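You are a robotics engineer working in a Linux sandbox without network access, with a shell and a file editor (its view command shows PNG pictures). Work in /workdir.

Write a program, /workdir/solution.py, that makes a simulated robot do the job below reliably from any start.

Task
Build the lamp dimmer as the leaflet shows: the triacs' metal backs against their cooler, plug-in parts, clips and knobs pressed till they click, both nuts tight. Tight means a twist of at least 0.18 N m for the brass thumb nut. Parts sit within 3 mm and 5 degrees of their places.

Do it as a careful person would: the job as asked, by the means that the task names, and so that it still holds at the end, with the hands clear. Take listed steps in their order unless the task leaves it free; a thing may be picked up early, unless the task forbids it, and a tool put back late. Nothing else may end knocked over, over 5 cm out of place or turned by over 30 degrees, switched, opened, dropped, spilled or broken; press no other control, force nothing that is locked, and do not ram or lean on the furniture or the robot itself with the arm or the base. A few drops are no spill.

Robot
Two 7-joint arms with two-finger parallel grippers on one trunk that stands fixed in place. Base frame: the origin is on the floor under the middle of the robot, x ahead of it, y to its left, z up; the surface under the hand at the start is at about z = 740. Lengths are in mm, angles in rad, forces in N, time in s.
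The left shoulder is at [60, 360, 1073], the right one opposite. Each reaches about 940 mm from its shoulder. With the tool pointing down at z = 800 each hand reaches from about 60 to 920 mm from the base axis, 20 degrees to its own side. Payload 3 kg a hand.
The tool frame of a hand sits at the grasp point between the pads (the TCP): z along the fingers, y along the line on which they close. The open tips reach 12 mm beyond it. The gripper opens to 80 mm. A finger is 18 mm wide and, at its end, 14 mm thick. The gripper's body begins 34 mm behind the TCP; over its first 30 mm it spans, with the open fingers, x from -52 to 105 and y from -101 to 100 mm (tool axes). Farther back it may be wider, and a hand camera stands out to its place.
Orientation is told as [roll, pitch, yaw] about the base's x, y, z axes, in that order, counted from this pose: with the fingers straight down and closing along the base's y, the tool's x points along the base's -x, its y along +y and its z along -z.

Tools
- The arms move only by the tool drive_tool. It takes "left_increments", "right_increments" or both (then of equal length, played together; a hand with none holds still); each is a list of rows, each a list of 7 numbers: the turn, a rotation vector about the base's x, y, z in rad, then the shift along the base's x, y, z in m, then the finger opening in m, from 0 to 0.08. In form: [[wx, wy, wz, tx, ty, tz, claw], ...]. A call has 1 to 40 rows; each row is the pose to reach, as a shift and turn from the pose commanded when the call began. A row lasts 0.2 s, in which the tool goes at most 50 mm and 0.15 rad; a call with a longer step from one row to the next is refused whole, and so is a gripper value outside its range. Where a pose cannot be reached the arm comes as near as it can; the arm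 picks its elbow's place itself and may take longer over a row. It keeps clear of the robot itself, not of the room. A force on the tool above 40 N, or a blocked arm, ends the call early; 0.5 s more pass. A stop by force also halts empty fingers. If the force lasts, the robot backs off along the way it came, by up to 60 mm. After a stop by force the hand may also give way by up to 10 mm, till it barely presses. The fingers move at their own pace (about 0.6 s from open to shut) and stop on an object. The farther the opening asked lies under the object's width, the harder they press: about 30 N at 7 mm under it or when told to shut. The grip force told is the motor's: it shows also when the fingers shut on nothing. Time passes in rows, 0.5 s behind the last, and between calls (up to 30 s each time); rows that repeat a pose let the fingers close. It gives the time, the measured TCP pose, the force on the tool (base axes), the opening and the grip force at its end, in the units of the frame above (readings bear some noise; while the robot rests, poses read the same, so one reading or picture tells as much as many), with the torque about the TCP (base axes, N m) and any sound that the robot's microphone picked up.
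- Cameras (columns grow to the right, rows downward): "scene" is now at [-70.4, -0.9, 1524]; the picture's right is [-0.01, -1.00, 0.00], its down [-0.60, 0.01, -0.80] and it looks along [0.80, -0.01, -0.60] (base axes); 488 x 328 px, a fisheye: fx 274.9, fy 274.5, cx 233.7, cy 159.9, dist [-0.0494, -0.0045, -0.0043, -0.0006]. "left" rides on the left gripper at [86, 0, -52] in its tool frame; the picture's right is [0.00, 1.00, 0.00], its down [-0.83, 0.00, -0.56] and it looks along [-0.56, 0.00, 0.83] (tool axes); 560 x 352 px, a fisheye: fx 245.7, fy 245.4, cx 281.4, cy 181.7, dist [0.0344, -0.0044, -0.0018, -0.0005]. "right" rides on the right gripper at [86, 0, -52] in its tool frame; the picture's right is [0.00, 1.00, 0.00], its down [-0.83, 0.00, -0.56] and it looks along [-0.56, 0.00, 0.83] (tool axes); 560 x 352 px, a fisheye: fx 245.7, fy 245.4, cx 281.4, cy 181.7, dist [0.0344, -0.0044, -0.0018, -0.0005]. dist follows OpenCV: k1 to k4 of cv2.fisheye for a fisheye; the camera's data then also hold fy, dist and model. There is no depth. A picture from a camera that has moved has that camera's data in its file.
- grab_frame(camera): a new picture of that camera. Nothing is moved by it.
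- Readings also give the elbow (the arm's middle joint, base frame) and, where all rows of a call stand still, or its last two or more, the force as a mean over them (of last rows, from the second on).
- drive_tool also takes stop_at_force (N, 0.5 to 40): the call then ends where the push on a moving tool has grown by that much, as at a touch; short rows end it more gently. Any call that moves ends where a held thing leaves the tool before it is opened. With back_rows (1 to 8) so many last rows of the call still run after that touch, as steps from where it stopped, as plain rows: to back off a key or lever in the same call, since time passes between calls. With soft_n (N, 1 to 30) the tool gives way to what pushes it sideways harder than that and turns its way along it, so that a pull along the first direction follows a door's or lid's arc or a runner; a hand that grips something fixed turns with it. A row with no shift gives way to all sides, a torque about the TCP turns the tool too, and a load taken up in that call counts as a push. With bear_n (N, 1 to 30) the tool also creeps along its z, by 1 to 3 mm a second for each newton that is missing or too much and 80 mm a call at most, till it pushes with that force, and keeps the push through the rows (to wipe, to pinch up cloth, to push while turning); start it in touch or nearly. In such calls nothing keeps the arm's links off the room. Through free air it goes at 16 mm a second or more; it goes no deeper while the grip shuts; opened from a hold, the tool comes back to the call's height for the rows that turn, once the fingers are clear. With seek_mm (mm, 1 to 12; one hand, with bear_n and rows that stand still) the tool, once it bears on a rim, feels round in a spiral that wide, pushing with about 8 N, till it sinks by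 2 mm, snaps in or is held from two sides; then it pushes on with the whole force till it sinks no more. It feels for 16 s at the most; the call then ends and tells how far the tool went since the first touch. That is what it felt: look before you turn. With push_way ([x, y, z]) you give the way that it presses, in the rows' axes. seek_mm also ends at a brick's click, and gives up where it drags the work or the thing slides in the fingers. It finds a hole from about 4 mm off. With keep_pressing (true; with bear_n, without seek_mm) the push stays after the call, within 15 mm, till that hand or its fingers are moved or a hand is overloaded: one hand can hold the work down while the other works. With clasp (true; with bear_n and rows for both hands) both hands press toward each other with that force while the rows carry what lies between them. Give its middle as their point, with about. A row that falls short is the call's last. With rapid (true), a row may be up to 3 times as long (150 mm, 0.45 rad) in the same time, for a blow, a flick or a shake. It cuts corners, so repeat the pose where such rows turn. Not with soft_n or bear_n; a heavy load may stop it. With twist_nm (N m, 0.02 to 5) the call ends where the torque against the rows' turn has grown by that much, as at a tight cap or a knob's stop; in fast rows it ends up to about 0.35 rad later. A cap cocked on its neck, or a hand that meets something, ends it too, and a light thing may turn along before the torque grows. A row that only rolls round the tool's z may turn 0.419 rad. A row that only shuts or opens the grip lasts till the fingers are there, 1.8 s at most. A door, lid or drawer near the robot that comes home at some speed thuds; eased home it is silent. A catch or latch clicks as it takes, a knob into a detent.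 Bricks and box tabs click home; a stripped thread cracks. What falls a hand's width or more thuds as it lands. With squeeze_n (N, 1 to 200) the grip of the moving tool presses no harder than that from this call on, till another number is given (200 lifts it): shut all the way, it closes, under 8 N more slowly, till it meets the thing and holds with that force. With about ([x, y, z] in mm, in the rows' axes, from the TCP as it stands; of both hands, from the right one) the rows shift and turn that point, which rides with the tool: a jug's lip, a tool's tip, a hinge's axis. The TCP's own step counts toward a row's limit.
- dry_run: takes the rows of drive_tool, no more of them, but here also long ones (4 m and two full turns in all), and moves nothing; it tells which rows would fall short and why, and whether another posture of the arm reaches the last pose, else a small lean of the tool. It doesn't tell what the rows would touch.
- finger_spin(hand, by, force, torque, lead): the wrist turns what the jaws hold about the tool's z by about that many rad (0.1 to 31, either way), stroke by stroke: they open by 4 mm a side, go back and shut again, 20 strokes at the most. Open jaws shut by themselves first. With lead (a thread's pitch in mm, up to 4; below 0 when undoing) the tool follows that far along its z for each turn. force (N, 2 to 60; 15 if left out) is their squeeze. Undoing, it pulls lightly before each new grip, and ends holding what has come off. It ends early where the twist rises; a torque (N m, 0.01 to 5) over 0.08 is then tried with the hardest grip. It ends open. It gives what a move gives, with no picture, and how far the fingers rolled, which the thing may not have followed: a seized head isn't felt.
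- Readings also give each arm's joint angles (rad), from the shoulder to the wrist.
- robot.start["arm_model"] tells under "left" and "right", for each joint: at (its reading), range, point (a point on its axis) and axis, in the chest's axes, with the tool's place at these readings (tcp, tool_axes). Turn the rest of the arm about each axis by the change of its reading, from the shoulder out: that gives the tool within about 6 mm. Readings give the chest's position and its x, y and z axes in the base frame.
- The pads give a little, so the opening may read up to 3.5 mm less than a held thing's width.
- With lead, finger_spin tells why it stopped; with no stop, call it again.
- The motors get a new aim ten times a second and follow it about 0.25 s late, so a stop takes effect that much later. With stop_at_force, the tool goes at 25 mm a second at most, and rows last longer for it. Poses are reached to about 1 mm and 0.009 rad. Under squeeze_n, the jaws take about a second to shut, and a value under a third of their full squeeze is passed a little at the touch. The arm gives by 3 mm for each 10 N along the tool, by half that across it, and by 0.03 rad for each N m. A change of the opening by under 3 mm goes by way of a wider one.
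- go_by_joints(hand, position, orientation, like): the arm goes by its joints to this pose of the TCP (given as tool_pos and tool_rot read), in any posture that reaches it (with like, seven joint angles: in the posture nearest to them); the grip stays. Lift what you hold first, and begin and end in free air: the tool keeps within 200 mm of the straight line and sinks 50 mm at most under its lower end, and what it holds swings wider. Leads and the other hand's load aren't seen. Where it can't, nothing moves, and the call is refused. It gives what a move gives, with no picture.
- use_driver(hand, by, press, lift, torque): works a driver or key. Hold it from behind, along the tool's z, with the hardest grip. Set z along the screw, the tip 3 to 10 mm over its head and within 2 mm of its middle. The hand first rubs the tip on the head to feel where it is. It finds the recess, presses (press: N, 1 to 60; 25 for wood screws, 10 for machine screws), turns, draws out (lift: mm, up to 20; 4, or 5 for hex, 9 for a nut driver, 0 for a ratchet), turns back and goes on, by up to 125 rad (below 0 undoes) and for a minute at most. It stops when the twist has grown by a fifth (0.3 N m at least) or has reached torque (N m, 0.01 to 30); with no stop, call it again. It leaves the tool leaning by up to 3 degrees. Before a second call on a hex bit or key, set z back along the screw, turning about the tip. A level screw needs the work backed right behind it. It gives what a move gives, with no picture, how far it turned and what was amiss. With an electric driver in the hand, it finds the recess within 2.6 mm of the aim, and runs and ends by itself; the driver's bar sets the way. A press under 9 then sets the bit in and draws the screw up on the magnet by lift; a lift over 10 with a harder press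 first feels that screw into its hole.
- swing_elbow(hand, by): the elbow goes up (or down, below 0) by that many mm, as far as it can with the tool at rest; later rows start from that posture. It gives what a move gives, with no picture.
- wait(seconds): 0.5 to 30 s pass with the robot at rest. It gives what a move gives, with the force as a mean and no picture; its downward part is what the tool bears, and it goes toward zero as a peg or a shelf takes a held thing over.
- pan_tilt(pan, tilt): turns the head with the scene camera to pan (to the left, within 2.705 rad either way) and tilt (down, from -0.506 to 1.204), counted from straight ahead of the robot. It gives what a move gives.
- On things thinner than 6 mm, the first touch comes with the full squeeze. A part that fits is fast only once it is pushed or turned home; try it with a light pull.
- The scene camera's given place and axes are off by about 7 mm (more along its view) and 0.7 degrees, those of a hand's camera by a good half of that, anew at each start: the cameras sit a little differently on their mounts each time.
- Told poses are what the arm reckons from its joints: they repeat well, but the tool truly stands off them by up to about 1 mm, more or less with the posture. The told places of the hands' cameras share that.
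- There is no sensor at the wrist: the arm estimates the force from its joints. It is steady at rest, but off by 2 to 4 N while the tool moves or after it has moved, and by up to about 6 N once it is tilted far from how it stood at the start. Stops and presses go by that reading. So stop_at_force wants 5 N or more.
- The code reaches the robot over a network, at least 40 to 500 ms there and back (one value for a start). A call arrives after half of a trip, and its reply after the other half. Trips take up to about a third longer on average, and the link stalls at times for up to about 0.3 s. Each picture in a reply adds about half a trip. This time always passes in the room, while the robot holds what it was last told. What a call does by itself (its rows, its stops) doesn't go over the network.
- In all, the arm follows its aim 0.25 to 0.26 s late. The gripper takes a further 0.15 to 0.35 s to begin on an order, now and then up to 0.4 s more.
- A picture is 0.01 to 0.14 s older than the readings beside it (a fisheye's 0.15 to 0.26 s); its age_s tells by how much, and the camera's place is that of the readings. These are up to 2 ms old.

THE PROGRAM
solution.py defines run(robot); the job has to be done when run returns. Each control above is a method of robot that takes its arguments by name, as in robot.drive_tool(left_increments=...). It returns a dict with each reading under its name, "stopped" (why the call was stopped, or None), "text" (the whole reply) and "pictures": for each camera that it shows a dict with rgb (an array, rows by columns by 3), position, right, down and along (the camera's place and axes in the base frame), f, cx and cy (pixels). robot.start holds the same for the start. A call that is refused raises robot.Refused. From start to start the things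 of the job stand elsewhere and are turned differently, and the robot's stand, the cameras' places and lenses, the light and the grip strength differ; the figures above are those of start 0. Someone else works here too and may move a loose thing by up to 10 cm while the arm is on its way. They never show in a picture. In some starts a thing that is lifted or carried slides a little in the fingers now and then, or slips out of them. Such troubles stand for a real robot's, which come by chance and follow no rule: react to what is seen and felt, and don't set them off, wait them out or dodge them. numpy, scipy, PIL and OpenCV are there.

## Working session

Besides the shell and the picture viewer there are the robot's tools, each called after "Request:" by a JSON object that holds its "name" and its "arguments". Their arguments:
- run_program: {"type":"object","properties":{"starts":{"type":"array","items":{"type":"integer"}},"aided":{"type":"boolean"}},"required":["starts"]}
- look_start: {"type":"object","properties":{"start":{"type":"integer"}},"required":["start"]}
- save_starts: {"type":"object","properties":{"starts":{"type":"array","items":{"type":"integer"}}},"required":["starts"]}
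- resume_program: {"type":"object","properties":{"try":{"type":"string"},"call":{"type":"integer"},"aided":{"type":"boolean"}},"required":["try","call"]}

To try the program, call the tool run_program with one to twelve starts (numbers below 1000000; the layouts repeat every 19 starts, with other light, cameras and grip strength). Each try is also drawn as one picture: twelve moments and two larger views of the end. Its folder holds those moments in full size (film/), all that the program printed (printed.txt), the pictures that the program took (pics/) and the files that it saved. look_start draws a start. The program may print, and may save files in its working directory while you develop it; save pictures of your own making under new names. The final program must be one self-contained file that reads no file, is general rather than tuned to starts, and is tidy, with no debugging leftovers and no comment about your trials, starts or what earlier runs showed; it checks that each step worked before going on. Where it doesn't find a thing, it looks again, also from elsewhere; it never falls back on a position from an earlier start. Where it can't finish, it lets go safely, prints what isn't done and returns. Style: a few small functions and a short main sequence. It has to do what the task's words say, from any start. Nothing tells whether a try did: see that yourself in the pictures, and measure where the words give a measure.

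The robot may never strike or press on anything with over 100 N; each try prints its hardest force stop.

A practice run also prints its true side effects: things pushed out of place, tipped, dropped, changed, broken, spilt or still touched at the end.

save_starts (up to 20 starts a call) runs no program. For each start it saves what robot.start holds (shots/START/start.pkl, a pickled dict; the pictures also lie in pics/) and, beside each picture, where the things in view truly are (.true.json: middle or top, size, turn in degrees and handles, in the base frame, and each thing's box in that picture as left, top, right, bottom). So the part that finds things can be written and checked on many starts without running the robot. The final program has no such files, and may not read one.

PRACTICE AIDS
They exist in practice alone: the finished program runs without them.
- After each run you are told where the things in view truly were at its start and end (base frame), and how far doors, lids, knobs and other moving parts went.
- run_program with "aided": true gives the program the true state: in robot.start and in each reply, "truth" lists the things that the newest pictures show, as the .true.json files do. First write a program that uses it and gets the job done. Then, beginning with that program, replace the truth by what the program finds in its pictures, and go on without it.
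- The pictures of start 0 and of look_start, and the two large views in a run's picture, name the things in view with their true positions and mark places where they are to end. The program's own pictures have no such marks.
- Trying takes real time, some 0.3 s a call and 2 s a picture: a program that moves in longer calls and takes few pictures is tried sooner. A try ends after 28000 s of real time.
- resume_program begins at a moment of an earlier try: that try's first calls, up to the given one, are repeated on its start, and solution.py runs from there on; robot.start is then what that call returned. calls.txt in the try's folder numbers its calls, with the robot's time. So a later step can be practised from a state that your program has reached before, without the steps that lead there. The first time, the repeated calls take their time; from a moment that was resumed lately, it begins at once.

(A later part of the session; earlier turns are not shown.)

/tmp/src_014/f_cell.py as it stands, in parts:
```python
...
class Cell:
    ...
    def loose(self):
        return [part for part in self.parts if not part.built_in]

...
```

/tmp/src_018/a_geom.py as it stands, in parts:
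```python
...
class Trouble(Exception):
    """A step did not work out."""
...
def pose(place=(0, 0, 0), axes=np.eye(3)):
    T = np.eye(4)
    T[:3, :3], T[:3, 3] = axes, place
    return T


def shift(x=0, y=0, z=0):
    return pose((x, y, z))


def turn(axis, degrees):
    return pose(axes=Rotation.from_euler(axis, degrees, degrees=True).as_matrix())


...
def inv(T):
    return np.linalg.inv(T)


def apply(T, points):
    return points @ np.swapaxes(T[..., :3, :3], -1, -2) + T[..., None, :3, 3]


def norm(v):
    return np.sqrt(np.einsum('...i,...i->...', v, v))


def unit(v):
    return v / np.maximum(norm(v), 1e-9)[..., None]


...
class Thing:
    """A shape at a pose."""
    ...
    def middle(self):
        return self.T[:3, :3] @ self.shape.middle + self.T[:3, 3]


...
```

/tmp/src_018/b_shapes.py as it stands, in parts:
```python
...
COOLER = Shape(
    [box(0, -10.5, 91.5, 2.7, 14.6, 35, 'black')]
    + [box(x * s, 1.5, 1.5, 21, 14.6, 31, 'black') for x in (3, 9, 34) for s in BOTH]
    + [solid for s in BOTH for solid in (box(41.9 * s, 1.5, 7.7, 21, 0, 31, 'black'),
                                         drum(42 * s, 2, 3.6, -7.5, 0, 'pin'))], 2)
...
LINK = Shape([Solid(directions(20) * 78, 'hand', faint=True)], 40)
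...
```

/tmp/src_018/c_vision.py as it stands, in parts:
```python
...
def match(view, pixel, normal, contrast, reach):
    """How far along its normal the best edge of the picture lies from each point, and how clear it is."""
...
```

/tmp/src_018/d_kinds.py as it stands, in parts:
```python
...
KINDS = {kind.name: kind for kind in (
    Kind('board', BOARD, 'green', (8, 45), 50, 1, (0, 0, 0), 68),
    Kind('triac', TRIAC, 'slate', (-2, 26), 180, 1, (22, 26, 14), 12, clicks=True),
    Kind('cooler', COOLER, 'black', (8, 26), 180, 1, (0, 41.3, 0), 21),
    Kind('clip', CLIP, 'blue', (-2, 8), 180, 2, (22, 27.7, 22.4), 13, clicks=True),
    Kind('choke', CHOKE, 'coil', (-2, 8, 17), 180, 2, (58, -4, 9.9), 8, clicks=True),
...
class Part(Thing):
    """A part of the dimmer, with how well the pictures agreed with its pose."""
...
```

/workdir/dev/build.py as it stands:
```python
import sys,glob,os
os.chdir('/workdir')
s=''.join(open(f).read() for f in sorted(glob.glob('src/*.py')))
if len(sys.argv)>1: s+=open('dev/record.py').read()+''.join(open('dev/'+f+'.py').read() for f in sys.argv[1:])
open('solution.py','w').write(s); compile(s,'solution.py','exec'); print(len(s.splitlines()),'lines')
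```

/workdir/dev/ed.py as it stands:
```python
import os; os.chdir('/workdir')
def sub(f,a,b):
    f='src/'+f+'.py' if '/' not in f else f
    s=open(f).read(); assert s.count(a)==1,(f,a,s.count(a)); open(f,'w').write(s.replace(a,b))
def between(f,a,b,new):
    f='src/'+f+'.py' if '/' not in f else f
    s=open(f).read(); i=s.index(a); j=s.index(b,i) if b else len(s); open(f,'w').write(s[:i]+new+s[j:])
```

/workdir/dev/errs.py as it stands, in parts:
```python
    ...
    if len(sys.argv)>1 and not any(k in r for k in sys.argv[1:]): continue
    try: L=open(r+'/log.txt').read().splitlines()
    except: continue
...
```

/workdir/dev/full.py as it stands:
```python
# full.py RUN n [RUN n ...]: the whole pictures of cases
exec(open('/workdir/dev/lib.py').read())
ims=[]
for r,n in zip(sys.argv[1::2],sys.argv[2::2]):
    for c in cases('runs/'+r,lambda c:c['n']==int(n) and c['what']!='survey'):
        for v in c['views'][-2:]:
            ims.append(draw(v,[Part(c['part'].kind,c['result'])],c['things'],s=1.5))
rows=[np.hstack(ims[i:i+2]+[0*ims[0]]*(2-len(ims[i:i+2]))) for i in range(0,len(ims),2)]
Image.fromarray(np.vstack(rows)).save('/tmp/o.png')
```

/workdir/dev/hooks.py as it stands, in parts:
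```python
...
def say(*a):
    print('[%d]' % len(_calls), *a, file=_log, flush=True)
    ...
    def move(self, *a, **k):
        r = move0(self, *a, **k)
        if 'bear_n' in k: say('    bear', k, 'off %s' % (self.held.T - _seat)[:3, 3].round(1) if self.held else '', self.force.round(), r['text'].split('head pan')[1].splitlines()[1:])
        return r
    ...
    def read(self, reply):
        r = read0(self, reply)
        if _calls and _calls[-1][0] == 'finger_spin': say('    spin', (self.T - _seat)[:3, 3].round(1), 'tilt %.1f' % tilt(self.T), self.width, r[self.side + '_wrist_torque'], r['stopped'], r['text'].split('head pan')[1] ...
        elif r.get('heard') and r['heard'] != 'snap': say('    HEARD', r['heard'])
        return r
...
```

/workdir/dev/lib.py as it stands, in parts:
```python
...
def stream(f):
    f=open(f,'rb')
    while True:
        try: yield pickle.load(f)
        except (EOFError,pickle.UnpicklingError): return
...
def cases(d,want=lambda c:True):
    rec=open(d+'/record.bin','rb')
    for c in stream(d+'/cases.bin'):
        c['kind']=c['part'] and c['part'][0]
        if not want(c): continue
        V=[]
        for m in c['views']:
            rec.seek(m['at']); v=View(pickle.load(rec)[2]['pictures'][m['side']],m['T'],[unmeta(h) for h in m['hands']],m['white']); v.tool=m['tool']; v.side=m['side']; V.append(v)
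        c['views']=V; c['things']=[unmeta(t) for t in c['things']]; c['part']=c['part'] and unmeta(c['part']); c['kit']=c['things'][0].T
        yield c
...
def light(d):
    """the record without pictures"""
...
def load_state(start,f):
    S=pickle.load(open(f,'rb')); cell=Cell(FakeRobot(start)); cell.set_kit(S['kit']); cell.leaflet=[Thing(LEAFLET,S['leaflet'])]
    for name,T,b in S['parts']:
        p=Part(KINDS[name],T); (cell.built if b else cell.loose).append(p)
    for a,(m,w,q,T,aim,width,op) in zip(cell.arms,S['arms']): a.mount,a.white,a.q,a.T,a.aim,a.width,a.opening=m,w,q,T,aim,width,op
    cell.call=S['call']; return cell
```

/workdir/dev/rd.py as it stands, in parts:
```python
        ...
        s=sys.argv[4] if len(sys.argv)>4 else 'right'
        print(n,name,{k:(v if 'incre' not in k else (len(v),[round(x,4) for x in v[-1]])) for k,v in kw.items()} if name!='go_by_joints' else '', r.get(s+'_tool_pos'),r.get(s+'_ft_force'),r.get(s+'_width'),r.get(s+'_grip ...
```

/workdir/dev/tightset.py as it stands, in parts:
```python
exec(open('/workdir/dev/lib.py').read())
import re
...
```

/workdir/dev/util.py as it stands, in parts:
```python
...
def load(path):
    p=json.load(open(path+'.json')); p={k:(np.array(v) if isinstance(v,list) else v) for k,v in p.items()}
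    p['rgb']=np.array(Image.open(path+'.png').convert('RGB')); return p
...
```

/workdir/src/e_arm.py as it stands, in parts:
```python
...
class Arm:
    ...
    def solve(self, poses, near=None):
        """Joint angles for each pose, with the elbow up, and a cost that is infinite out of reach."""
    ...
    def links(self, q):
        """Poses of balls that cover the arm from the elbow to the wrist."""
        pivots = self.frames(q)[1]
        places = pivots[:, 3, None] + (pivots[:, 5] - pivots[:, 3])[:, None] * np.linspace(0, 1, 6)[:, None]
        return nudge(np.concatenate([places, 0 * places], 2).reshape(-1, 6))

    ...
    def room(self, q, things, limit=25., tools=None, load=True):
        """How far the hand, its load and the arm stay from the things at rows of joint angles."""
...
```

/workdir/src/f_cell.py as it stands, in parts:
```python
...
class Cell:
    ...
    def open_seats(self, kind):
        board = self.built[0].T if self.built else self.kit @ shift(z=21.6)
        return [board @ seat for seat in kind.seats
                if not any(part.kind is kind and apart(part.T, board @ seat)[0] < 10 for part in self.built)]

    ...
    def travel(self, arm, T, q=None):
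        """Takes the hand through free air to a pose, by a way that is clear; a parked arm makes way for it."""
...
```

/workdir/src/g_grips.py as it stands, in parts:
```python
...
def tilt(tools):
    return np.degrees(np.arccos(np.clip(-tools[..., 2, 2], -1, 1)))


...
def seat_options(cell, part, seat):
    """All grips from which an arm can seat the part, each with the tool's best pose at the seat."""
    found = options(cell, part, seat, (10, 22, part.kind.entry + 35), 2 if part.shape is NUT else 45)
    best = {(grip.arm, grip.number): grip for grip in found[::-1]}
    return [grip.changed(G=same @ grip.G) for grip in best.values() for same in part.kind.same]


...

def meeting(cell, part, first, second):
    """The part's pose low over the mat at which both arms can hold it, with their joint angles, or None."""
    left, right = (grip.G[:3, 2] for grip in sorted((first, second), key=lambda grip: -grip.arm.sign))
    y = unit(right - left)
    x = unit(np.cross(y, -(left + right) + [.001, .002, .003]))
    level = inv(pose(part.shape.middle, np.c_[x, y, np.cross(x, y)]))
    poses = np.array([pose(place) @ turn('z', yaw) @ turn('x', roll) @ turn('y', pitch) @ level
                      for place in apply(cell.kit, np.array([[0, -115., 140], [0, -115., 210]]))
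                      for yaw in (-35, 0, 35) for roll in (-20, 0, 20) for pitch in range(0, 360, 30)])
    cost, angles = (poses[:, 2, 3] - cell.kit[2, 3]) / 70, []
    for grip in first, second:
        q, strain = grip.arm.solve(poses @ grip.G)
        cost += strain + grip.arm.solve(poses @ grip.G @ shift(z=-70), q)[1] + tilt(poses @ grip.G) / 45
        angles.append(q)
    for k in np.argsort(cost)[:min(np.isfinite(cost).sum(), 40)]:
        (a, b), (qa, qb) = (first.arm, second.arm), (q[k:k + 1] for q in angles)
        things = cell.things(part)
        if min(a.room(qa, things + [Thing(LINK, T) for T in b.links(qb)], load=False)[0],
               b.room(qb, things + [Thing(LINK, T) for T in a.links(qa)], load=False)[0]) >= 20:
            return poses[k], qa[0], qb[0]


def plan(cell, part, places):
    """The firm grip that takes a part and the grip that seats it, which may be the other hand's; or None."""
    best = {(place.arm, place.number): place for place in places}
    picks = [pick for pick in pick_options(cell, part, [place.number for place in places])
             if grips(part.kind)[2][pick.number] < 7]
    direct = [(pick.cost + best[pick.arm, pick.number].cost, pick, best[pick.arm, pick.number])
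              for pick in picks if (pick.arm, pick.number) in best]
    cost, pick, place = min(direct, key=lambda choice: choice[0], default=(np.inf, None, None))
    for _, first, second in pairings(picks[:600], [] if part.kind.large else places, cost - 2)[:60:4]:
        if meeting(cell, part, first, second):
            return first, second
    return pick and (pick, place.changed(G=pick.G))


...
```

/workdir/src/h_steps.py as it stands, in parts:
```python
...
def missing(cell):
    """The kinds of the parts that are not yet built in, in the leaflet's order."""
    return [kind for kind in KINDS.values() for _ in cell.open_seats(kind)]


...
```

Request:
{"name": "resume_program", "arguments": {"try": "018_start35", "call": 299, "aided": true}}

```text
start 35: the program ran to its end; ended at 859 s after 225 calls; force stops 0; side effects: none; picture: runs/020_start35/film.png
truly, at the start (base frame, mm): dimmer board middle [706.0, -326.0, 795.0], turned 76.0 degrees; triac cooler middle [531.0, -401.0, 760.0], turned -82.0 degrees; dimmer cover middle [675.0, 282.0, 794.0], turned -73.0 degrees; power triac middle [490.0, -195.0, 766.0], turned -90.0 degrees; power triac middle [490.0, -240.0, 766.0], turned -90.0 degrees; spring clip middle [599.0, -186.0, 761.0], turned 37.0 degrees; spring clip middle [580.0, -281.0, 761.0], turned 154.0 degrees; ring choke middle [547.0, 180.0, 761.0], turned 75.0 degrees; ring choke middle [762.0, 9.0, 759.0], turned -38.0 degrees; mains capacitor middle [473.0, 267.0, 753.0], turned -155.0 degrees; mains capacitor middle [543.0, 305.0, 753.0], turned -21.0 degrees; plug-in fuse middle [477.0, 36.0, 753.0], turned 111.0 degrees; brass thumb nut middle [426.0, -306.0, 747.0], turned -124.0 degrees; brass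 thumb nut middle [458.0, -366.0, 755.0], turned 73.0 degrees; dimmer knob middle [543.0, 137.0, 756.0], turned -25.0 degrees; dimmer knob middle [552.0, 225.0, 756.0], turned -8.0 degrees
truly, at the end (base frame, mm): dimmer board middle [604.0, -36.0, 805.0], turned -90.0 degrees; triac cooler middle [645.0, -36.0, 784.0], turned -90.0 degrees; dimmer cover middle [675.0, 282.0, 794.0], turned -73.0 degrees; power triac middle [630.0, -57.0, 789.0], turned -91.0 degrees; power triac middle [630.0, -14.0, 788.0], turned -91.0 degrees; spring clip middle [632.0, -58.0, 805.0], turned 91.0 degrees; spring clip middle [632.0, -14.0, 805.0], turned 90.0 degrees; ring choke middle [601.0, -94.0, 790.0], turned -90.0 degrees; ring choke middle [601.0, 22.0, 790.0], turned 90.0 degrees; mains capacitor middle [473.0, 267.0, 753.0], turned -155.0 degrees; mains capacitor middle [543.0, 305.0, 753.0], turned -21.0 degrees; plug-in fuse middle [561.0, -36.0, 784.0], turned -90.0 degrees; brass thumb nut middle [426.0, -306.0, 747.0], turned -124.0 degrees; dimmer knob middle [543.0, 137.0, 756.0], turned -25.0 degrees; dimmer knob middle [552.0, 225.0, 756.0], turned -8.0 degrees; dimmer base middle [605.0, -35.0, 792.0], turned -90.0 degrees
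triac cooler [647.0, -35.0, 784.0] -91.0 0; power triac [632.0, -57.0, 789.0] -90.0 0; power triac [632.0, -13.0, 788.0] -91.0 0; spring clip [633.0, -57.0, 805.0] 90.0 0; spring clip [634.0, -13.0, 805.0] 89.0 0; 
triac cooler [646.0, -36.0, 784.0] -90.0 0; power triac [631.0, -57.0, 789.0] -91.0 0; power triac [631.0, -14.0, 788.0] -91.0 0; spring clip [633.0, -58.0, 805.0] 91.0 0; spring clip [633.0, -14.0, 805.0] 90.0 0; 
Starting again with the choke: the choke had no room to be taken
cpu 52 s, 236 MB
```

```bash
cd /workdir; export OMP_NUM_THREADS=1 OPENBLAS_NUM_THREADS=1; cat > /tmp/d.py <<'E'
exec(open('dev/lib.py').read())
import re
for d in sorted(glob.glob('runs/01[4-8]_*')):
    if not os.path.exists(d+'/log.txt'): continue
    L=open(d+'/log.txt').read().splitlines()
    if not any('left the tool' in l for l in L): continue
    start,C=light(d); cs=None
    kit=pickle.load(open(d+'/state_00.pkl','rb'))['kit']; K=inv(kit)
    kind=None
    for i,l in enumerate(L):
        m=re.match(r'\[\d+\] ([A-Z]+) \[',l)
        if m: kind=m.group(1).lower()
        if 'TROUBLE' in l and 'left the tool' in l:
            n=int(l[1:l.index(']')]); r=C[n-1][2]; side=re.search(r'\((\w+) hand\)',l).group(1)
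            p=apply(K,np.array([r[side+'_tool_pos']]))[0]
            if cs is None: cs=[dict(n=c['n'],what=c['what'],caller=c['caller'],part=c['part'],result=c['result']) for c in stream(d+'/cases.bin') if c['what']!='survey']
            ns=[int(re.search(r'\]\s+(\d+) grasp',x).group(1)) for x in L[i:] if re.search(r'\]\s+\d+ grasp',x)]
            q=None
            if ns:
                c=[c for c in cs if c['n']==ns[0]][0]; q=apply(K,Part(KINDS[c['part'][0]],c['result']).middle[None])[0]
            print(d[5:],kind,C[n-1][0][:5],'tool',p.round(),'->',q is not None and (c['part'][0],q.round(),round(norm((q-p)[:2]))))
E
python3 /tmp/d.py
```

```text
014_start0 board go_by tool [266. 111. 102.] -> ('board', array([262., 128.,  47.]), 18)
014_start0 board go_by tool [252. 111. 104.] -> ('board', array([262., 112.,  48.]), 9)
014_start1 capacitor go_by tool [-105.  -28.  150.] -> ('capacitor', array([-335.,  -71.,   14.]), 235)
014_start7 capacitor go_by tool [  12. -115.  213.] -> ('capacitor', array([-188., -158.,    3.]), 205)
014_start9 fuse go_by tool [  -9. -120.  149.] -> ('fuse', array([  97., -183.,   -5.]), 124)
014_start9 nut go_by tool [ 262. -149.   97.] -> ('nut', array([ 414., -156.,   -2.]), 153)
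014_start9 nut go_by tool [  7.  20. 153.] -> ('nut', array([ 238., -161.,    5.]), 293)
015_start10 cover go_by tool [-244.   68.  235.] -> ('cover', array([-261.,   66.,   46.]), 17)
015_start10 nut go_by tool [ 359. -144.  163.] -> ('nut', array([ 400., -177.,   -1.]), 53)
016_start34 nut go_by tool [260.   0.  93.] -> ('nut', array([259.,   1.,   7.]), 1)
016_start51 fuse go_by tool [ -74. -127.  113.] -> ('fuse', array([  37., -187.,   -3.]), 126)
017_start22 choke go_by tool [-48. -20. 170.] -> ('choke', array([-117., -116.,    9.]), 117)
017_start22 capacitor go_by tool [  -5. -122.  157.] -> ('capacitor', array([ -43., -129.,    5.]), 39)
017_start22 nut go_by tool [ 326. -161.   81.] -> ('nut', array([ 327., -159.,    0.]), 2)
017_start31 choke drive tool [140. -75.  89.] -> ('choke', array([131., -78.,   7.]), 9)
017_start31 nut go_by tool [ 266. -162.   87.] -> ('nut', array([ 266., -158.,    1.]), 3)
018_start24 board drive tool [236. 125. 103.] -> ('board', array([241., 115.,  48.]), 11)
018_start24 capacitor go_by tool [-43.  71. 155.] -> ('capacitor', array([-53.,  85.,  10.]), 17)
018_start45 choke drive tool [  99. -122.   94.] -> ('choke', array([ 100., -111.,    8.]), 12)
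018_start45 choke drive tool [-379.   -5.   91.] -> ('choke', array([-419.,  -13.,   -1.]), 41)
```

```bash
cd /workdir; export OMP_NUM_THREADS=1 OPENBLAS_NUM_THREADS=1; python3 - <<'E'
s=open('/tmp/d.py').read()
s=s.replace("            print(d[5:]","""            prev=[c[2] for c in C[:n-1] if not isinstance(c[2],str) and 'time' in c[2] and side+'_tool_pos' in c[2]][-1]
            p0=apply(K,np.array([prev[side+'_tool_pos']]))[0]; goal=apply(K,np.array([C[n-1][1]['position']]))[0].round() if 'position' in C[n-1][1] else ''
            print('from',p0.round(),'to',goal,'dt %.1f'%(r['time']-prev['time']),end=' ')
            print(d[5:]""")
exec(s)
E
python3 dev/full.py 2>&1 | tail -3; ls runs/018_start45/film | head -3
```

```text
from [266. 111. 102.] to [266. 111. 172.] dt 0.9 014_start0 board go_by tool [266. 111. 102.] -> ('board', array([262., 128.,  47.]), 18)
from [265. 115. 104.] to [ -2. -11. 140.] dt 1.1 014_start0 board go_by tool [252. 111. 104.] -> ('board', array([262., 112.,  48.]), 9)
from [-159.  107.  161.] to [ -98. -110.  143.] dt 2.5 014_start1 capacitor go_by tool [-105.  -28.  150.] -> ('capacitor', array([-335.,  -71.,   14.]), 235)
from [ -99. -114.   93.] to [  12. -115.  214.] dt 3.4 014_start7 capacitor go_by tool [  12. -115.  213.] -> ('capacitor', array([-188., -158.,    3.]), 205)
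from [-416. -125.   86.] to [  -9. -120.  149.] dt 5.7 014_start9 fuse go_by tool [  -9. -120.  149.] -> ('fuse', array([  97., -183.,   -5.]), 124)
from [ 261. -149.   93.] to [ 261. -149.  163.] dt 1.1 014_start9 nut go_by tool [ 262. -149.   97.] -> ('nut', array([ 414., -156.,   -2.]), 153)
from [ 412. -157.  154.] to [-84.  -0. 141.] dt 2.7 014_start9 nut go_by tool [  7.  20. 153.] -> ('nut', array([ 238., -161.,    5.]), 293)
from [-265.   68.  234.] to [ -3.   6. 220.] dt 1.0 015_start10 cover go_by tool [-244.   68.  235.] -> ('cover', array([-261.,   66.,   46.]), 17)
from [ 362. -148.  163.] to [-84.  -0. 141.] dt 1.0 015_start10 nut go_by tool [ 359. -144.  163.] -> ('nut', array([ 400., -177.,   -1.]), 53)
from [260.  -0.  93.] to [240.   0.  76.] dt 1.8 016_start34 nut go_by tool [260.   0.  93.] -> ('nut', array([259.,   1.,   7.]), 1)
from [ -10. -114.  211.] to [ -74. -126.  113.] dt 3.7 016_start51 fuse go_by tool [ -74. -127.  113.] -> ('fuse', array([  37., -187.,   -3.]), 126)
from [ -10. -116.  156.] to [-59.  -4. 173.] dt 2.4 017_start22 choke go_by tool [-48. -20. 170.] -> ('choke', array([-117., -116.,    9.]), 117)
from [  -6. -121.  157.] to [ 415. -125.  282.] dt 2.3 017_start22 capacitor go_by tool [  -5. -122.  157.] -> ('capacitor', array([ -43., -129.,    5.]), 39)
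from [ 326. -161.   81.] to [ 85.   1. 142.] dt 1.0 017_start22 nut go_by tool [ 326. -161.   81.] -> ('nut', array([ 327., -159.,    0.]), 2)
from [139. -75.  16.] to  dt 2.4 017_start31 choke drive tool [140. -75.  89.] -> ('choke', array([131., -78.,   7.]), 9)
from [ 266. -162.   88.] to [ 85.   0. 143.] dt 1.2 017_start31 nut go_by tool [ 266. -162.   87.] -> ('nut', array([ 266., -158.,    1.]), 3)
from [236. 126.  28.] to  dt 2.4 018_start24 board drive tool [236. 125. 103.] -> ('board', array([241., 115.,  48.]), 11)
from [-45.  98. 160.] to [ -10. -115.  209.] dt 2.0 018_start24 capacitor go_by tool [-43.  71. 155.] -> ('capacitor', array([-53.,  85.,  10.]), 17)
from [  99. -122.   18.] to  dt 2.2 018_start45 choke drive tool [  99. -122.   94.] -> ('choke', array([ 100., -111.,    8.]), 12)
from [-378.   -5.   15.] to  dt 2.2 018_start45 choke drive tool [-379.   -5.   91.] -> ('choke', array([-419.,  -13.,   -1.]), 41)
    return _nx.concatenate(arrs, 0, dtype=dtype, casting=casting)
           ~~~~~~~~~~~~~~~^^^^^^^^^^^^^^^^^^^^^^^^^^^^^^^^^^^^^^^
ValueError: need at least one array to concatenate
00_0s.png
01_75s.png
02_128s.png
```

View /workdir/runs/018_start45/film.png

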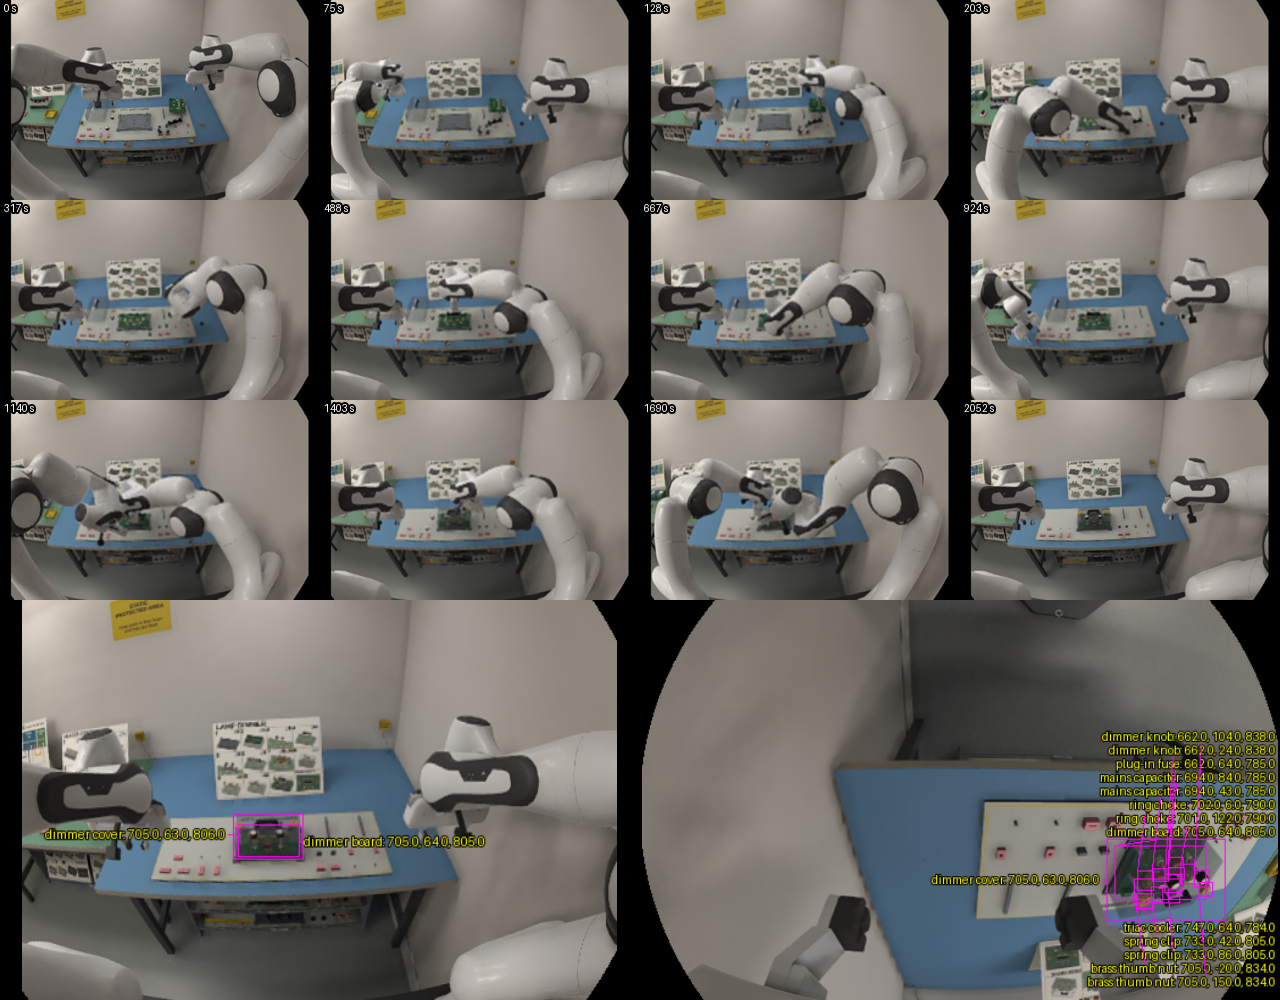

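```bash
cd /workdir; export OMP_NUM_THREADS=1 OPENBLAS_NUM_THREADS=1; sed -n '/^def meeting/,/^def plan/p' src/g_grips.py; cat > /tmp/e.py <<'E'
exec(open('dev/ed.py').read())
between('g_grips',"def meeting(","def plan(",'''def meeting(cell, part, first, second):
    """The part's pose at which both arms can hold it, with their joint angles, or None.

    It lies low over the mat, and if possible beside the base, from where nothing falls off the table."""
    left, right = (grip.G[:3, 2] for grip in sorted((first, second), key=lambda grip: -grip.arm.sign))
    y = unit(right - left)
    x = unit(np.cross(y, -(left + right) + [.001, .002, .003]))
    level = inv(pose(part.shape.middle, np.c_[x, y, np.cross(x, y)]))
    turns = np.array([turn('z', yaw) @ turn('x', roll) @ turn('y', pitch) @ level
                      for yaw in (-35, 0, 35) for roll in (-20, 0, 20) for pitch in range(0, 360, 30)])
    places = np.array([(x, y, z) for x, y in ((-190, -30), (190, -30), (0, -115)) for z in (140., 210.)])
    poses = np.vstack([pose(place) @ turns for place in apply(cell.kit, places)])
    cost = places[:, 2] / 70 - places[:, 1] / 30 + norm(apply(cell.kit, places) - part.middle) / 500
    cost, angles = np.repeat(cost, len(turns)), []
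    for grip in first, second:
        q, strain = grip.arm.solve(poses @ grip.G)
        cost += strain + grip.arm.solve(poses @ grip.G @ shift(z=-70), q)[1] + tilt(poses @ grip.G) / 45
        angles.append(q)
    for k in np.argsort(cost)[:min(np.isfinite(cost).sum(), 120)]:
        (a, b), (qa, qb) = (first.arm, second.arm), (q[k:k + 1] for q in angles)
        things = cell.things(part)
        if min(a.room(qa, things + [Thing(LINK, T) for T in b.links(qb)], load=False)[0],
               b.room(qb, things + [Thing(LINK, T) for T in a.links(qa)], load=False)[0]) >= 20:
            return poses[k], qa[0], qb[0]


''')
E
python3 /tmp/e.py; cat > /tmp/m.py <<'E'
exec(open('dev/lib.py').read())
for d in sys.argv[1:]:
    start=light('runs/'+d)[0]
    for n in 6,8,9:
        cell=load_state(start,'runs/%s/state_%02d.pkl'%(d,n)); kind=missing(cell)[0]
        for p in [p for p in cell.loose if p.kind is kind]:
            t=time.time(); o=plan(cell,p,seat_options(cell,p,cell.open_seats(kind)[0])); t1=time.time()-t
            if o and o[0].arm is not o[1].arm:
                t=time.time(); T,qa,qb=meeting(cell,p,*o); K=inv(cell.kit)
                print(d[4:],kind.name[:5],apply(K,p.middle[None])[0,:2].round(),o[0].arm.side,'meet',apply(K@T,p.shape.middle[None])[0].round(),'tilts %d %d'%(tilt(T@o[0].G),tilt(T@o[1].G)),'q3 %.1f %.1f'%(qa[2],qb[2]),'%.1f/%.1fs'%(t1,time.time()-t),flush=True)
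E
python3 /tmp/m.py 018_start23 018_start45 018_start70 > /tmp/a1 & python3 /tmp/m.py 018_start58 018_start27 018_start44 > /tmp/a2; wait; cat /tmp/a1 /tmp/a2
```

```text
def meeting(cell, part, first, second):
    """The part's pose low over the mat at which both arms can hold it, with their joint angles, or None."""
    left, right = (grip.G[:3, 2] for grip in sorted((first, second), key=lambda grip: -grip.arm.sign))
    y = unit(right - left)
    x = unit(np.cross(y, -(left + right) + [.001, .002, .003]))
    level = inv(pose(part.shape.middle, np.c_[x, y, np.cross(x, y)]))
    poses = np.array([pose(place) @ turn('z', yaw) @ turn('x', roll) @ turn('y', pitch) @ level
                      for place in apply(cell.kit, np.array([[0, -115., 140], [0, -115., 210]]))
                      for yaw in (-35, 0, 35) for roll in (-20, 0, 20) for pitch in range(0, 360, 30)])
    cost, angles = (poses[:, 2, 3] - cell.kit[2, 3]) / 70, []
    for grip in first, second:
        q, strain = grip.arm.solve(poses @ grip.G)
        cost += strain + grip.arm.solve(poses @ grip.G @ shift(z=-70), q)[1] + tilt(poses @ grip.G) / 45
        angles.append(q)
    for k in np.argsort(cost)[:min(np.isfinite(cost).sum(), 40)]:
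        (a, b), (qa, qb) = (first.arm, second.arm), (q[k:k + 1] for q in angles)
        things = cell.things(part)
        if min(a.room(qa, things + [Thing(LINK, T) for T in b.links(qb)], load=False)[0],
               b.room(qb, things + [Thing(LINK, T) for T in a.links(qa)], load=False)[0]) >= 20:
            return poses[k], qa[0], qb[0]


def plan(cell, part, places):
start23 choke [ -41. -158.] left meet [-190.  -30.  140.] tilts 70 70 q3 0.0 0.1 2.8/0.5s
start23 fuse [-237. -137.] right meet [190. -30. 140.] tilts 75 35 q3 0.0 0.0 3.4/0.5s
start23 capac [-58. 135.] left meet [190. -30. 140.] tilts 30 70 q3 0.1 0.0 3.8/0.5s
start45 fuse [-363. -157.] left meet [-190.  -30.  210.] tilts 82 44 q3 0.0 -0.0 2.1/0.5s
start45 capac [-188. -157.] right meet [-190.  -30.  140.] tilts 56 56 q3 -0.0 0.0 3.7/0.4s
start45 capac [-153.  119.] left meet [-190.  -30.  140.] tilts 56 56 q3 0.0 -0.0 2.2/0.4s
start70 choke [-311. -180.] left meet [-190.  -30.  140.] tilts 90 50 q3 0.0 0.0 4.4/0.5s
start70 capac [-201. -168.] left meet [190. -30. 140.] tilts 35 75 q3 0.0 0.0 2.5/0.5s
start58 choke [ 119. -112.] left meet [190. -30. 140.] tilts 55 95 q3 0.1 0.0 3.2/0.5s
start58 choke [-111. -179.] left meet [-190.  -30.  140.] tilts 65 65 q3 0.0 0.1 3.5/0.7s
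start58 capac [-133.   57.] left meet [-190.  -30.  140.] tilts 70 30 q3 0.0 0.0 4.4/0.4s
start27 choke [-404. -148.] left meet [-190.  -30.  140.] tilts 60 60 q3 0.0 0.1 3.0/0.4s
start27 choke [-147.  111.] left meet [-190.  -30.  140.] tilts 60 60 q3 0.0 0.1 2.6/0.5s
start27 fuse [-100.  115.] left meet [-190.  -30.  140.] tilts 56 56 q3 0.0 0.1 3.5/0.5s
start27 capac [-195. -150.] right meet [-190.  -30.  140.] tilts 34 74 q3 0.1 0.0 2.5/0.7s
start27 capac [ -66. -131.] right meet [-190.  -30.  140.] tilts 29 69 q3 0.0 0.0 3.8/0.4s
start44 capac [-282.  -79.] left meet [190. -30. 140.] tilts 49 49 q3 0.0 0.0 2.8/0.5s
start44 capac [-329. -147.] left meet [-190.  -30.  140.] tilts 53 53 q3 0.0 0.1 2.9/0.5s
```

```bash
cd /workdir; cat > /tmp/e.py <<'E'
exec(open('dev/ed.py').read())
sub('g_grips',"""        cost += strain + grip.arm.solve(poses @ grip.G @ shift(z=-70), q)[1] + tilt(poses @ grip.G) / 45
        angles.append(q)
""","""        backed_off, more = grip.arm.solve(poses @ grip.G @ shift(z=-70), q)
        cost += strain + more + tilt(poses @ grip.G) / 45
        angles.append(np.stack([q, backed_off], 1))
""")
sub('g_grips',"""(q[k:k + 1] for q in angles)""","""(q[k] for q in angles)""")
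sub('g_grips',"""b.links(qb)], load=False)[0],""","""b.links(qb[:1])], load=False).min(),""")
sub('g_grips',"""a.links(qa)], load=False)[0]) >= 20""","""a.links(qa[:1])], load=False).min()) >= 20""")
E
python3 /tmp/e.py; cat > dev/drops.py <<'E'

def _drops():
    g = globals(); old = g['bring']; dice = np.random.default_rng(); done = set()
    def bring(cell, arm, seat):
        part = arm.held; key = len(cell.built)
        if key not in done and not part.kind.large and part.shape is not COOLER:
            done.add(key)
            if dice.random() < .45:
                cell.travel(arm, shift(z=part.kind.entry + 35) @ seat @ inv(arm.grip))
                try: cell.travel(arm, shift(*dice.uniform(-35, 35, 2), dice.uniform(10, 40)) @ arm.aim)
                except Trouble: pass
                say('FORCED DROP', part.kind.name, apply(inv(cell.kit), part.middle[None])[0].round())
                arm.held = None; arm.move(opening=arm.width + 15, rest=3); cell.loose.remove(part)
                raise Trouble('forced drop')
        return old(cell, arm, seat)
    g['bring'] = bring
_drops()
E
python3 dev/build.py hooks drops; rm -rf /tmp/src_021; cp -r src /tmp/src_021
```

```text
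2178 lines
```

Request:
{"name": "run_program", "arguments": {"starts": [29,36,38,40], "aided": true}}

```text
start 29: the program ran to its end; ended at 2706 s after 1476 calls; force stops 0; side effects: none; picture: runs/021_start29/film.png
truly, at the start (base frame, mm): dimmer board middle [773.0, -234.0, 795.0], turned -58.0 degrees; triac cooler middle [601.0, -309.0, 764.0], turned -75.0 degrees; dimmer cover middle [717.0, 325.0, 794.0], turned -90.0 degrees; power triac middle [540.0, -95.0, 766.0], turned -90.0 degrees; power triac middle [540.0, -140.0, 766.0], turned -90.0 degrees; spring clip middle [576.0, -89.0, 761.0], turned -11.0 degrees; spring clip middle [640.0, -143.0, 761.0], turned 117.0 degrees; ring choke middle [802.0, 133.0, 755.0], turned 72.0 degrees; ring choke middle [834.0, 205.0, 747.0], turned 34.0 degrees; mains capacitor middle [575.0, 465.0, 745.0], turned -9.0 degrees; mains capacitor middle [673.0, 466.0, 745.0], turned -172.0 degrees; plug-in fuse middle [536.0, 44.0, 753.0], turned 10.0 degrees; brass thumb nut middle [512.0, -173.0, 755.0], turned -93.0 degrees; brass thumb nut middle [507.0, -297.0, 755.0], turned -13.0 degrees; dimmer knob middle [603.0, 225.0, 756.0], turned -90.0 degrees; dimmer knob middle [599.0, 313.0, 756.0], turned -150.0 degrees
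truly, at the end (base frame, mm): dimmer board middle [655.0, 65.0, 805.0], turned -90.0 degrees; triac cooler middle [696.0, 65.0, 784.0], turned -90.0 degrees; dimmer cover middle [655.0, 65.0, 806.0], turned -90.0 degrees; power triac middle [681.0, 43.0, 789.0], turned -90.0 degrees; power triac middle [681.0, 87.0, 789.0], turned -90.0 degrees; spring clip middle [683.0, 43.0, 805.0], turned -90.0 degrees; spring clip middle [683.0, 87.0, 805.0], turned 90.0 degrees; ring choke middle [651.0, 123.0, 790.0], turned 90.0 degrees; ring choke middle [651.0, 7.0, 790.0], turned 90.0 degrees; mains capacitor middle [644.0, 86.0, 785.0], turned 90.0 degrees; mains capacitor middle [644.0, 44.0, 785.0], turned -90.0 degrees; plug-in fuse middle [612.0, 65.0, 784.0], turned 90.0 degrees; brass thumb nut middle [654.0, -19.0, 834.0], turned -120.0 degrees; brass thumb nut middle [654.0, 151.0, 834.0], turned -77.0 degrees; dimmer knob middle [612.0, 105.0, 838.0], turned -23.0 degrees; dimmer knob middle [612.0, 25.0, 838.0], turned -109.0 degrees
Starting again with the board: the board was not carried on: stopped in row 6 (right hand): the held thing left the tool; the commanded pose is now the measured one
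Starting again with the clip: forced drop
Starting again with the clip: the clip is not where it was
Starting again with the choke: the choke had no room to be taken
Starting again with the choke: forced drop
Starting again with the choke: the choke had no room to be taken
Starting again with the capacitor: the capacitor had no room to be taken
Starting again with the capacitor: the capacitor had no room to be taken
Starting again with the cover: the cover was not carried on: stopped in row 6 (left hand): the held thing left the tool; the commanded pose is now the measured one
Starting again with the nut: the right arm did not get there: stopped (right hand): the held thing left the tool; the commanded pose is now the measured one
Starting again with the nut: the nut was not carried on: stopped in row 6 (right hand): the held thing left the tool; the commanded pose is now the measured one
Starting again with the nut: the right arm did not get there: stopped (right hand): the held thing left the tool; the commanded pose is now the measured one
Starting again with the nut: forced drop
cpu 379 s, 389 MB

start 36: the program ran to its end; ended at 1625 s after 763 calls; force stops 0; side effects: none; picture: runs/021_start36/film.png
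truly, at the start (base frame, mm): dimmer board middle [678.0, -257.0, 795.0], turned -121.0 degrees; triac cooler middle [498.0, -235.0, 760.0], turned -126.0 degrees; dimmer cover middle [744.0, 392.0, 793.0], turned -12.0 degrees; power triac middle [490.0, -95.0, 766.0], turned -90.0 degrees; power triac middle [490.0, -140.0, 766.0], turned -90.0 degrees; spring clip middle [640.0, -98.0, 761.0], turned 58.0 degrees; spring clip middle [538.0, -134.0, 761.0], turned 90.0 degrees; ring choke middle [545.0, 411.0, 755.0], turned 167.0 degrees; ring choke middle [420.0, 237.0, 747.0], turned -159.0 degrees; mains capacitor middle [513.0, 451.0, 751.0], turned 88.0 degrees; mains capacitor middle [691.0, 269.0, 753.0], turned -125.0 degrees; plug-in fuse middle [496.0, 178.0, 753.0], turned -173.0 degrees; brass thumb nut middle [422.0, -190.0, 747.0], turned -71.0 degrees; brass thumb nut middle [431.0, -264.0, 747.0], turned 105.0 degrees; dimmer knob middle [553.0, 225.0, 756.0], turned -90.0 degrees; dimmer knob middle [519.0, 361.0, 756.0], turned 25.0 degrees
truly, at the end (base frame, mm): dimmer board middle [606.0, 64.0, 805.0], turned -90.0 degrees; triac cooler middle [498.0, -235.0, 760.0], turned -126.0 degrees; dimmer cover middle [744.0, 392.0, 793.0], turned -12.0 degrees; power triac middle [632.0, 42.0, 789.0], turned -90.0 degrees; power triac middle [615.0, 77.0, 772.0], turned 6.0 degrees; spring clip middle [586.0, -236.0, 761.0], turned 118.0 degrees; spring clip middle [538.0, -134.0, 761.0], turned 90.0 degrees; ring choke middle [545.0, 411.0, 755.0], turned 167.0 degrees; ring choke middle [420.0, 237.0, 747.0], turned -159.0 degrees; mains capacitor middle [513.0, 451.0, 751.0], turned 90.0 degrees; mains capacitor middle [691.0, 269.0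, 753.0], turned -125.0 degrees; plug-in fuse middle [625.0, -176.0, 753.0], turned -135.0 degrees; brass thumb nut middle [422.0, -190.0, 747.0], turned -71.0 degrees; brass thumb nut middle [431.0, -264.0, 747.0], turned 105.0 degrees; dimmer knob middle [473.0, -15.0, 756.0], turned 179.0 degrees; dimmer knob middle [519.0, 361.0, 756.0], turned 25.0 degrees
Starting again with the triac: forced drop
Starting again with the triac: the triac had no room to be taken
Starting again with the triac: forced drop
Starting again with the triac: the triac had no room to be taken
Starting again with the triac: the triac had no room to be taken
Starting again with the triac: the triac had no room to be taken
Starting again with the triac: the triac had no room to be taken
Starting again with the triac: the triac had no room to be taken
Starting again with the triac: the triac had no room to be taken
Starting again with the triac: the triac had no room to be taken
Starting again with the triac: the triac had no room to be taken
Starting again with the triac: the triac had no room to be taken
Starting again with the triac: the triac had no room to be taken
Starting again with the triac: the triac had no room to be taken
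Starting again with the triac: the triac had no room to be taken
Starting again with the triac: the triac had no room to be taken
Starting again with the triac: the triac had no room to be taken
Starting again with the triac: the triac had no room to be taken
Starting again with the triac: the triac had no room to be taken
Starting again with the triac: the triac had no room to be taken
Starting again with the triac: the triac had no room to be taken
Starting again with the triac: the triac had no room to be taken
Giving up, as a triac could not be built in.
Not built in: triac, cooler, clip, clip, choke, choke, fuse, capacitor, capacitor, cover, nut, nut, knob, knob
cpu 456 s, 313 MB

start 38: the program ran to its end; ended at 3161 s after 1456 calls; force stops 0; side effects: none; picture: runs/021_start38/film.png
truly, at the start (base frame, mm): dimmer board middle [826.0, -248.0, 795.0], turned -62.0 degrees; triac cooler middle [663.0, -258.0, 760.0], turned 5.0 degrees; dimmer cover middle [842.0, 322.0, 794.0], turned 176.0 degrees; power triac middle [590.0, -145.0, 766.0], turned -90.0 degrees; power triac middle [590.0, -190.0, 766.0], turned -90.0 degrees; spring clip middle [625.0, -113.0, 761.0], turned 64.0 degrees; spring clip middle [672.0, -184.0, 761.0], turned -136.0 degrees; ring choke middle [810.0, -66.0, 755.0], turned -47.0 degrees; ring choke middle [558.0, 356.0, 755.0], turned -94.0 degrees; mains capacitor middle [566.0, 306.0, 753.0], turned 152.0 degrees; mains capacitor middle [597.0, 107.0, 753.0], turned -104.0 degrees; plug-in fuse middle [604.0, 380.0, 753.0], turned -115.0 degrees; brass thumb nut middle [566.0, -258.0, 755.0], turned -106.0 degrees; brass thumb nut middle [574.0, -375.0, 749.0], turned 111.0 degrees; dimmer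 knob middle [653.0, 175.0, 756.0], turned -90.0 degrees; dimmer knob middle [621.0, 260.0, 756.0], turned -13.0 degrees
truly, at the end (base frame, mm): dimmer board middle [706.0, 15.0, 805.0], turned -90.0 degrees; triac cooler middle [748.0, 13.0, 791.0], turned -90.0 degrees; dimmer cover middle [842.0, 322.0, 794.0], turned 176.0 degrees; power triac middle [732.0, -6.0, 789.0], turned -90.0 degrees; power triac middle [731.0, 38.0, 789.0], turned -90.0 degrees; spring clip middle [732.0, -9.0, 810.0], turned 91.0 degrees; spring clip middle [732.0, 35.0, 810.0], turned -90.0 degrees; ring choke middle [702.0, -43.0, 790.0], turned 90.0 degrees; ring choke middle [702.0, 73.0, 790.0], turned -90.0 degrees; mains capacitor middle [566.0, 306.0, 753.0], turned 152.0 degrees; mains capacitor middle [716.0, 23.0, 775.0], turned 106.0 degrees; plug-in fuse middle [663.0, 15.0, 785.0], turned 90.0 degrees; brass thumb nut middle [566.0, -258.0, 755.0], turned -106.0 degrees; brass thumb nut middle [574.0, -375.0, 749.0], turned 112.0 degrees; dimmer knob middle [653.0, 175.0, 756.0], turned -90.0 degrees; dimmer knob middle [621.0, 260.0, 756.0], turned -13.0 degrees
Starting again with the triac: forced drop
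Starting again with the choke: the choke had no room to be taken
Starting again with the choke: forced drop
Starting again with the choke: the right arm did not get there: stopped (right hand): the held thing left the tool; the commanded pose is now the measured one
Starting again with the choke: the choke had no room to be taken
Starting again with the choke: the choke had no room to be taken
Starting again with the choke: the choke had no room to be taken
Starting again with the choke: the choke had no room to be taken
Starting again with the choke: the choke had no room to be taken
Starting again with the choke: forced drop
Starting again with the choke: the choke had no room to be taken
Starting again with the fuse: forced drop
Starting again with the capacitor: forced drop
Starting again with the capacitor: the capacitor had no room to be taken
Starting again with the capacitor: the capacitor had no room to be taken
Starting again with the capacitor: the capacitor had no room to be taken
Starting again with the capacitor: the capacitor had no room to be taken
Starting again with the capacitor: the capacitor had no room to be taken
Starting again with the capacitor: the capacitor had no room to be taken
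Starting again with the capacitor: the capacitor had no room to be taken
Starting again with the capacitor: the capacitor had no room to be taken
Starting again with the capacitor: the capacitor had no room to be taken
Starting again with the capacitor: the capacitor had no room to be taken
Starting again with the capacitor: the capacitor had no room to be taken
Starting again with the capacitor: the capacitor had no room to be taken
Starting again with the capacitor: the capacitor had no room to be taken
Starting again with the capacitor: the capacitor had no room to be taken
Starting again with the capacitor: the capacitor had no room to be taken
Starting again with the capacitor: the capacitor had no room to be taken
Starting again with the capacitor: the capacitor had no room to be taken
Starting again with the capacitor: the capacitor had no room to be taken
Starting again with the capacitor: the capacitor had no room to be taken
Giving up, as a capacitor could not be built in.
Not built in: capacitor, capacitor, cover, nut, nut, knob, knob
cpu 669 s, 340 MB

start 40: the program ran to its end; ended at 4908 s after 2643 calls; force stops 0; side effects: none; picture: runs/021_start40/film.png
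truly, at the start (base frame, mm): dimmer board middle [789.0, -361.0, 793.0], turned -92.0 degrees; triac cooler middle [621.0, -327.0, 762.0], turned -122.0 degrees; dimmer cover middle [703.0, 279.0, 794.0], turned -91.0 degrees; power triac middle [540.0, -195.0, 766.0], turned -90.0 degrees; power triac middle [540.0, -240.0, 766.0], turned -90.0 degrees; spring clip middle [637.0, -199.0, 761.0], turned -11.0 degrees; spring clip middle [646.0, -235.0, 761.0], turned -45.0 degrees; ring choke middle [476.0, 234.0, 747.0], turned 32.0 degrees; ring choke middle [490.0, 17.0, 747.0], turned -95.0 degrees; mains capacitor middle [495.0, 66.0, 748.0], turned 83.0 degrees; mains capacitor middle [489.0, 121.0, 753.0], turned -102.0 degrees; plug-in fuse middle [599.0, 335.0, 753.0], turned -96.0 degrees; brass thumb nut middle [476.0, -312.0, 747.0], turned 6.0 degrees; brass thumb nut middle [545.0, -409.0, 755.0], turned -92.0 degrees; dimmer knob middle [567.0, 104.0, 756.0], turned 89.0 degrees; dimmer knob middle [603.0, 185.0, 756.0], turned -90.0 degrees
truly, at the end (base frame, mm): dimmer board middle [655.0, -36.0, 805.0], turned -90.0 degrees; triac cooler middle [697.0, -36.0, 784.0], turned -90.0 degrees; dimmer cover middle [703.0, 279.0, 794.0], turned -91.0 degrees; power triac middle [681.0, -58.0, 789.0], turned -88.0 degrees; power triac middle [681.0, -14.0, 789.0], turned -90.0 degrees; spring clip middle [684.0, -58.0, 805.0], turned 93.0 degrees; spring clip middle [684.0, -14.0, 805.0], turned -90.0 degrees; ring choke middle [652.0, 22.0, 790.0], turned 90.0 degrees; ring choke middle [652.0, -94.0, 790.0], turned -90.0 degrees; mains capacitor middle [666.0, -16.0, 775.0], turned -80.0 degrees; mains capacitor middle [489.0, 121.0, 753.0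], turned -102.0 degrees; plug-in fuse middle [612.0, -36.0, 784.0], turned 90.0 degrees; brass thumb nut middle [476.0, -312.0, 747.0], turned 6.0 degrees; brass thumb nut middle [545.0, -409.0, 755.0], turned -92.0 degrees; dimmer knob middle [523.0, -135.0, 756.0], turned -5.0 degrees; dimmer knob middle [603.0, 185.0, 756.0], turned -90.0 degrees
rting again with the triac: the triac had no room to be taken
Starting again with the triac: the triac had no room to be taken
Starting again with the choke: the choke had no room to be taken
Starting again with the choke: the choke had no room to be taken
Starting again with the choke: forced drop
Starting again with the choke: no choke is to be seen
Starting again with the choke: no choke is to be seen
Starting again with the choke: no choke is to be seen
Starting again with the choke: no choke is to be seen
Starting again with the choke: no choke is to be seen
Starting again with the choke: no choke is to be seen
Starting again with the choke: no choke is to be seen
Starting again with the choke: no choke is to be seen
Starting again with the choke: no choke is to be seen
Starting again with the choke: no choke is to be seen
Starting again with the choke: forced drop
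Starting again with the fuse: forced drop
Starting again with the capacitor: the capacitor cannot be handed over as it sits
Starting again with the capacitor: forced drop
Starting again with the capacitor: the capacitor had no room to be taken
Starting again with the capacitor: the capacitor had no room to be taken
Starting again with the capacitor: the capacitor had no room to be taken
Starting again with the capacitor: the capacitor had no room to be taken
Starting again with the capacitor: the capacitor had no room to be taken
Starting again with the capacitor: the capacitor had no room to be taken
Starting again with the capacitor: the capacitor had no room to be taken
Starting again with the capacitor: the capacitor had no room to be taken
Starting again with the capacitor: the capacitor had no room to be taken
Starting again with the capacitor: the capacitor had no room to be taken
Starting again with the capacitor: the capacitor had no room to be taken
Starting again with the capacitor: the capacitor had no room to be taken
Starting again with the capacitor: the capacitor had no room to be taken
Starting again with the capacitor: the capacitor had no room to be taken
Starting again with the capacitor: the capacitor had no room to be taken
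Starting again with the capacitor: the capacitor had no room to be taken
Starting again with the capacitor: the capacitor had no room to be taken
Starting again with the capacitor: the capacitor had no room to be taken
Giving up, as a capacitor could not be built in.
Not built in: capacitor, capacitor, cover, nut, nut, knob, knob
cpu 1295 s, 334 MB
```

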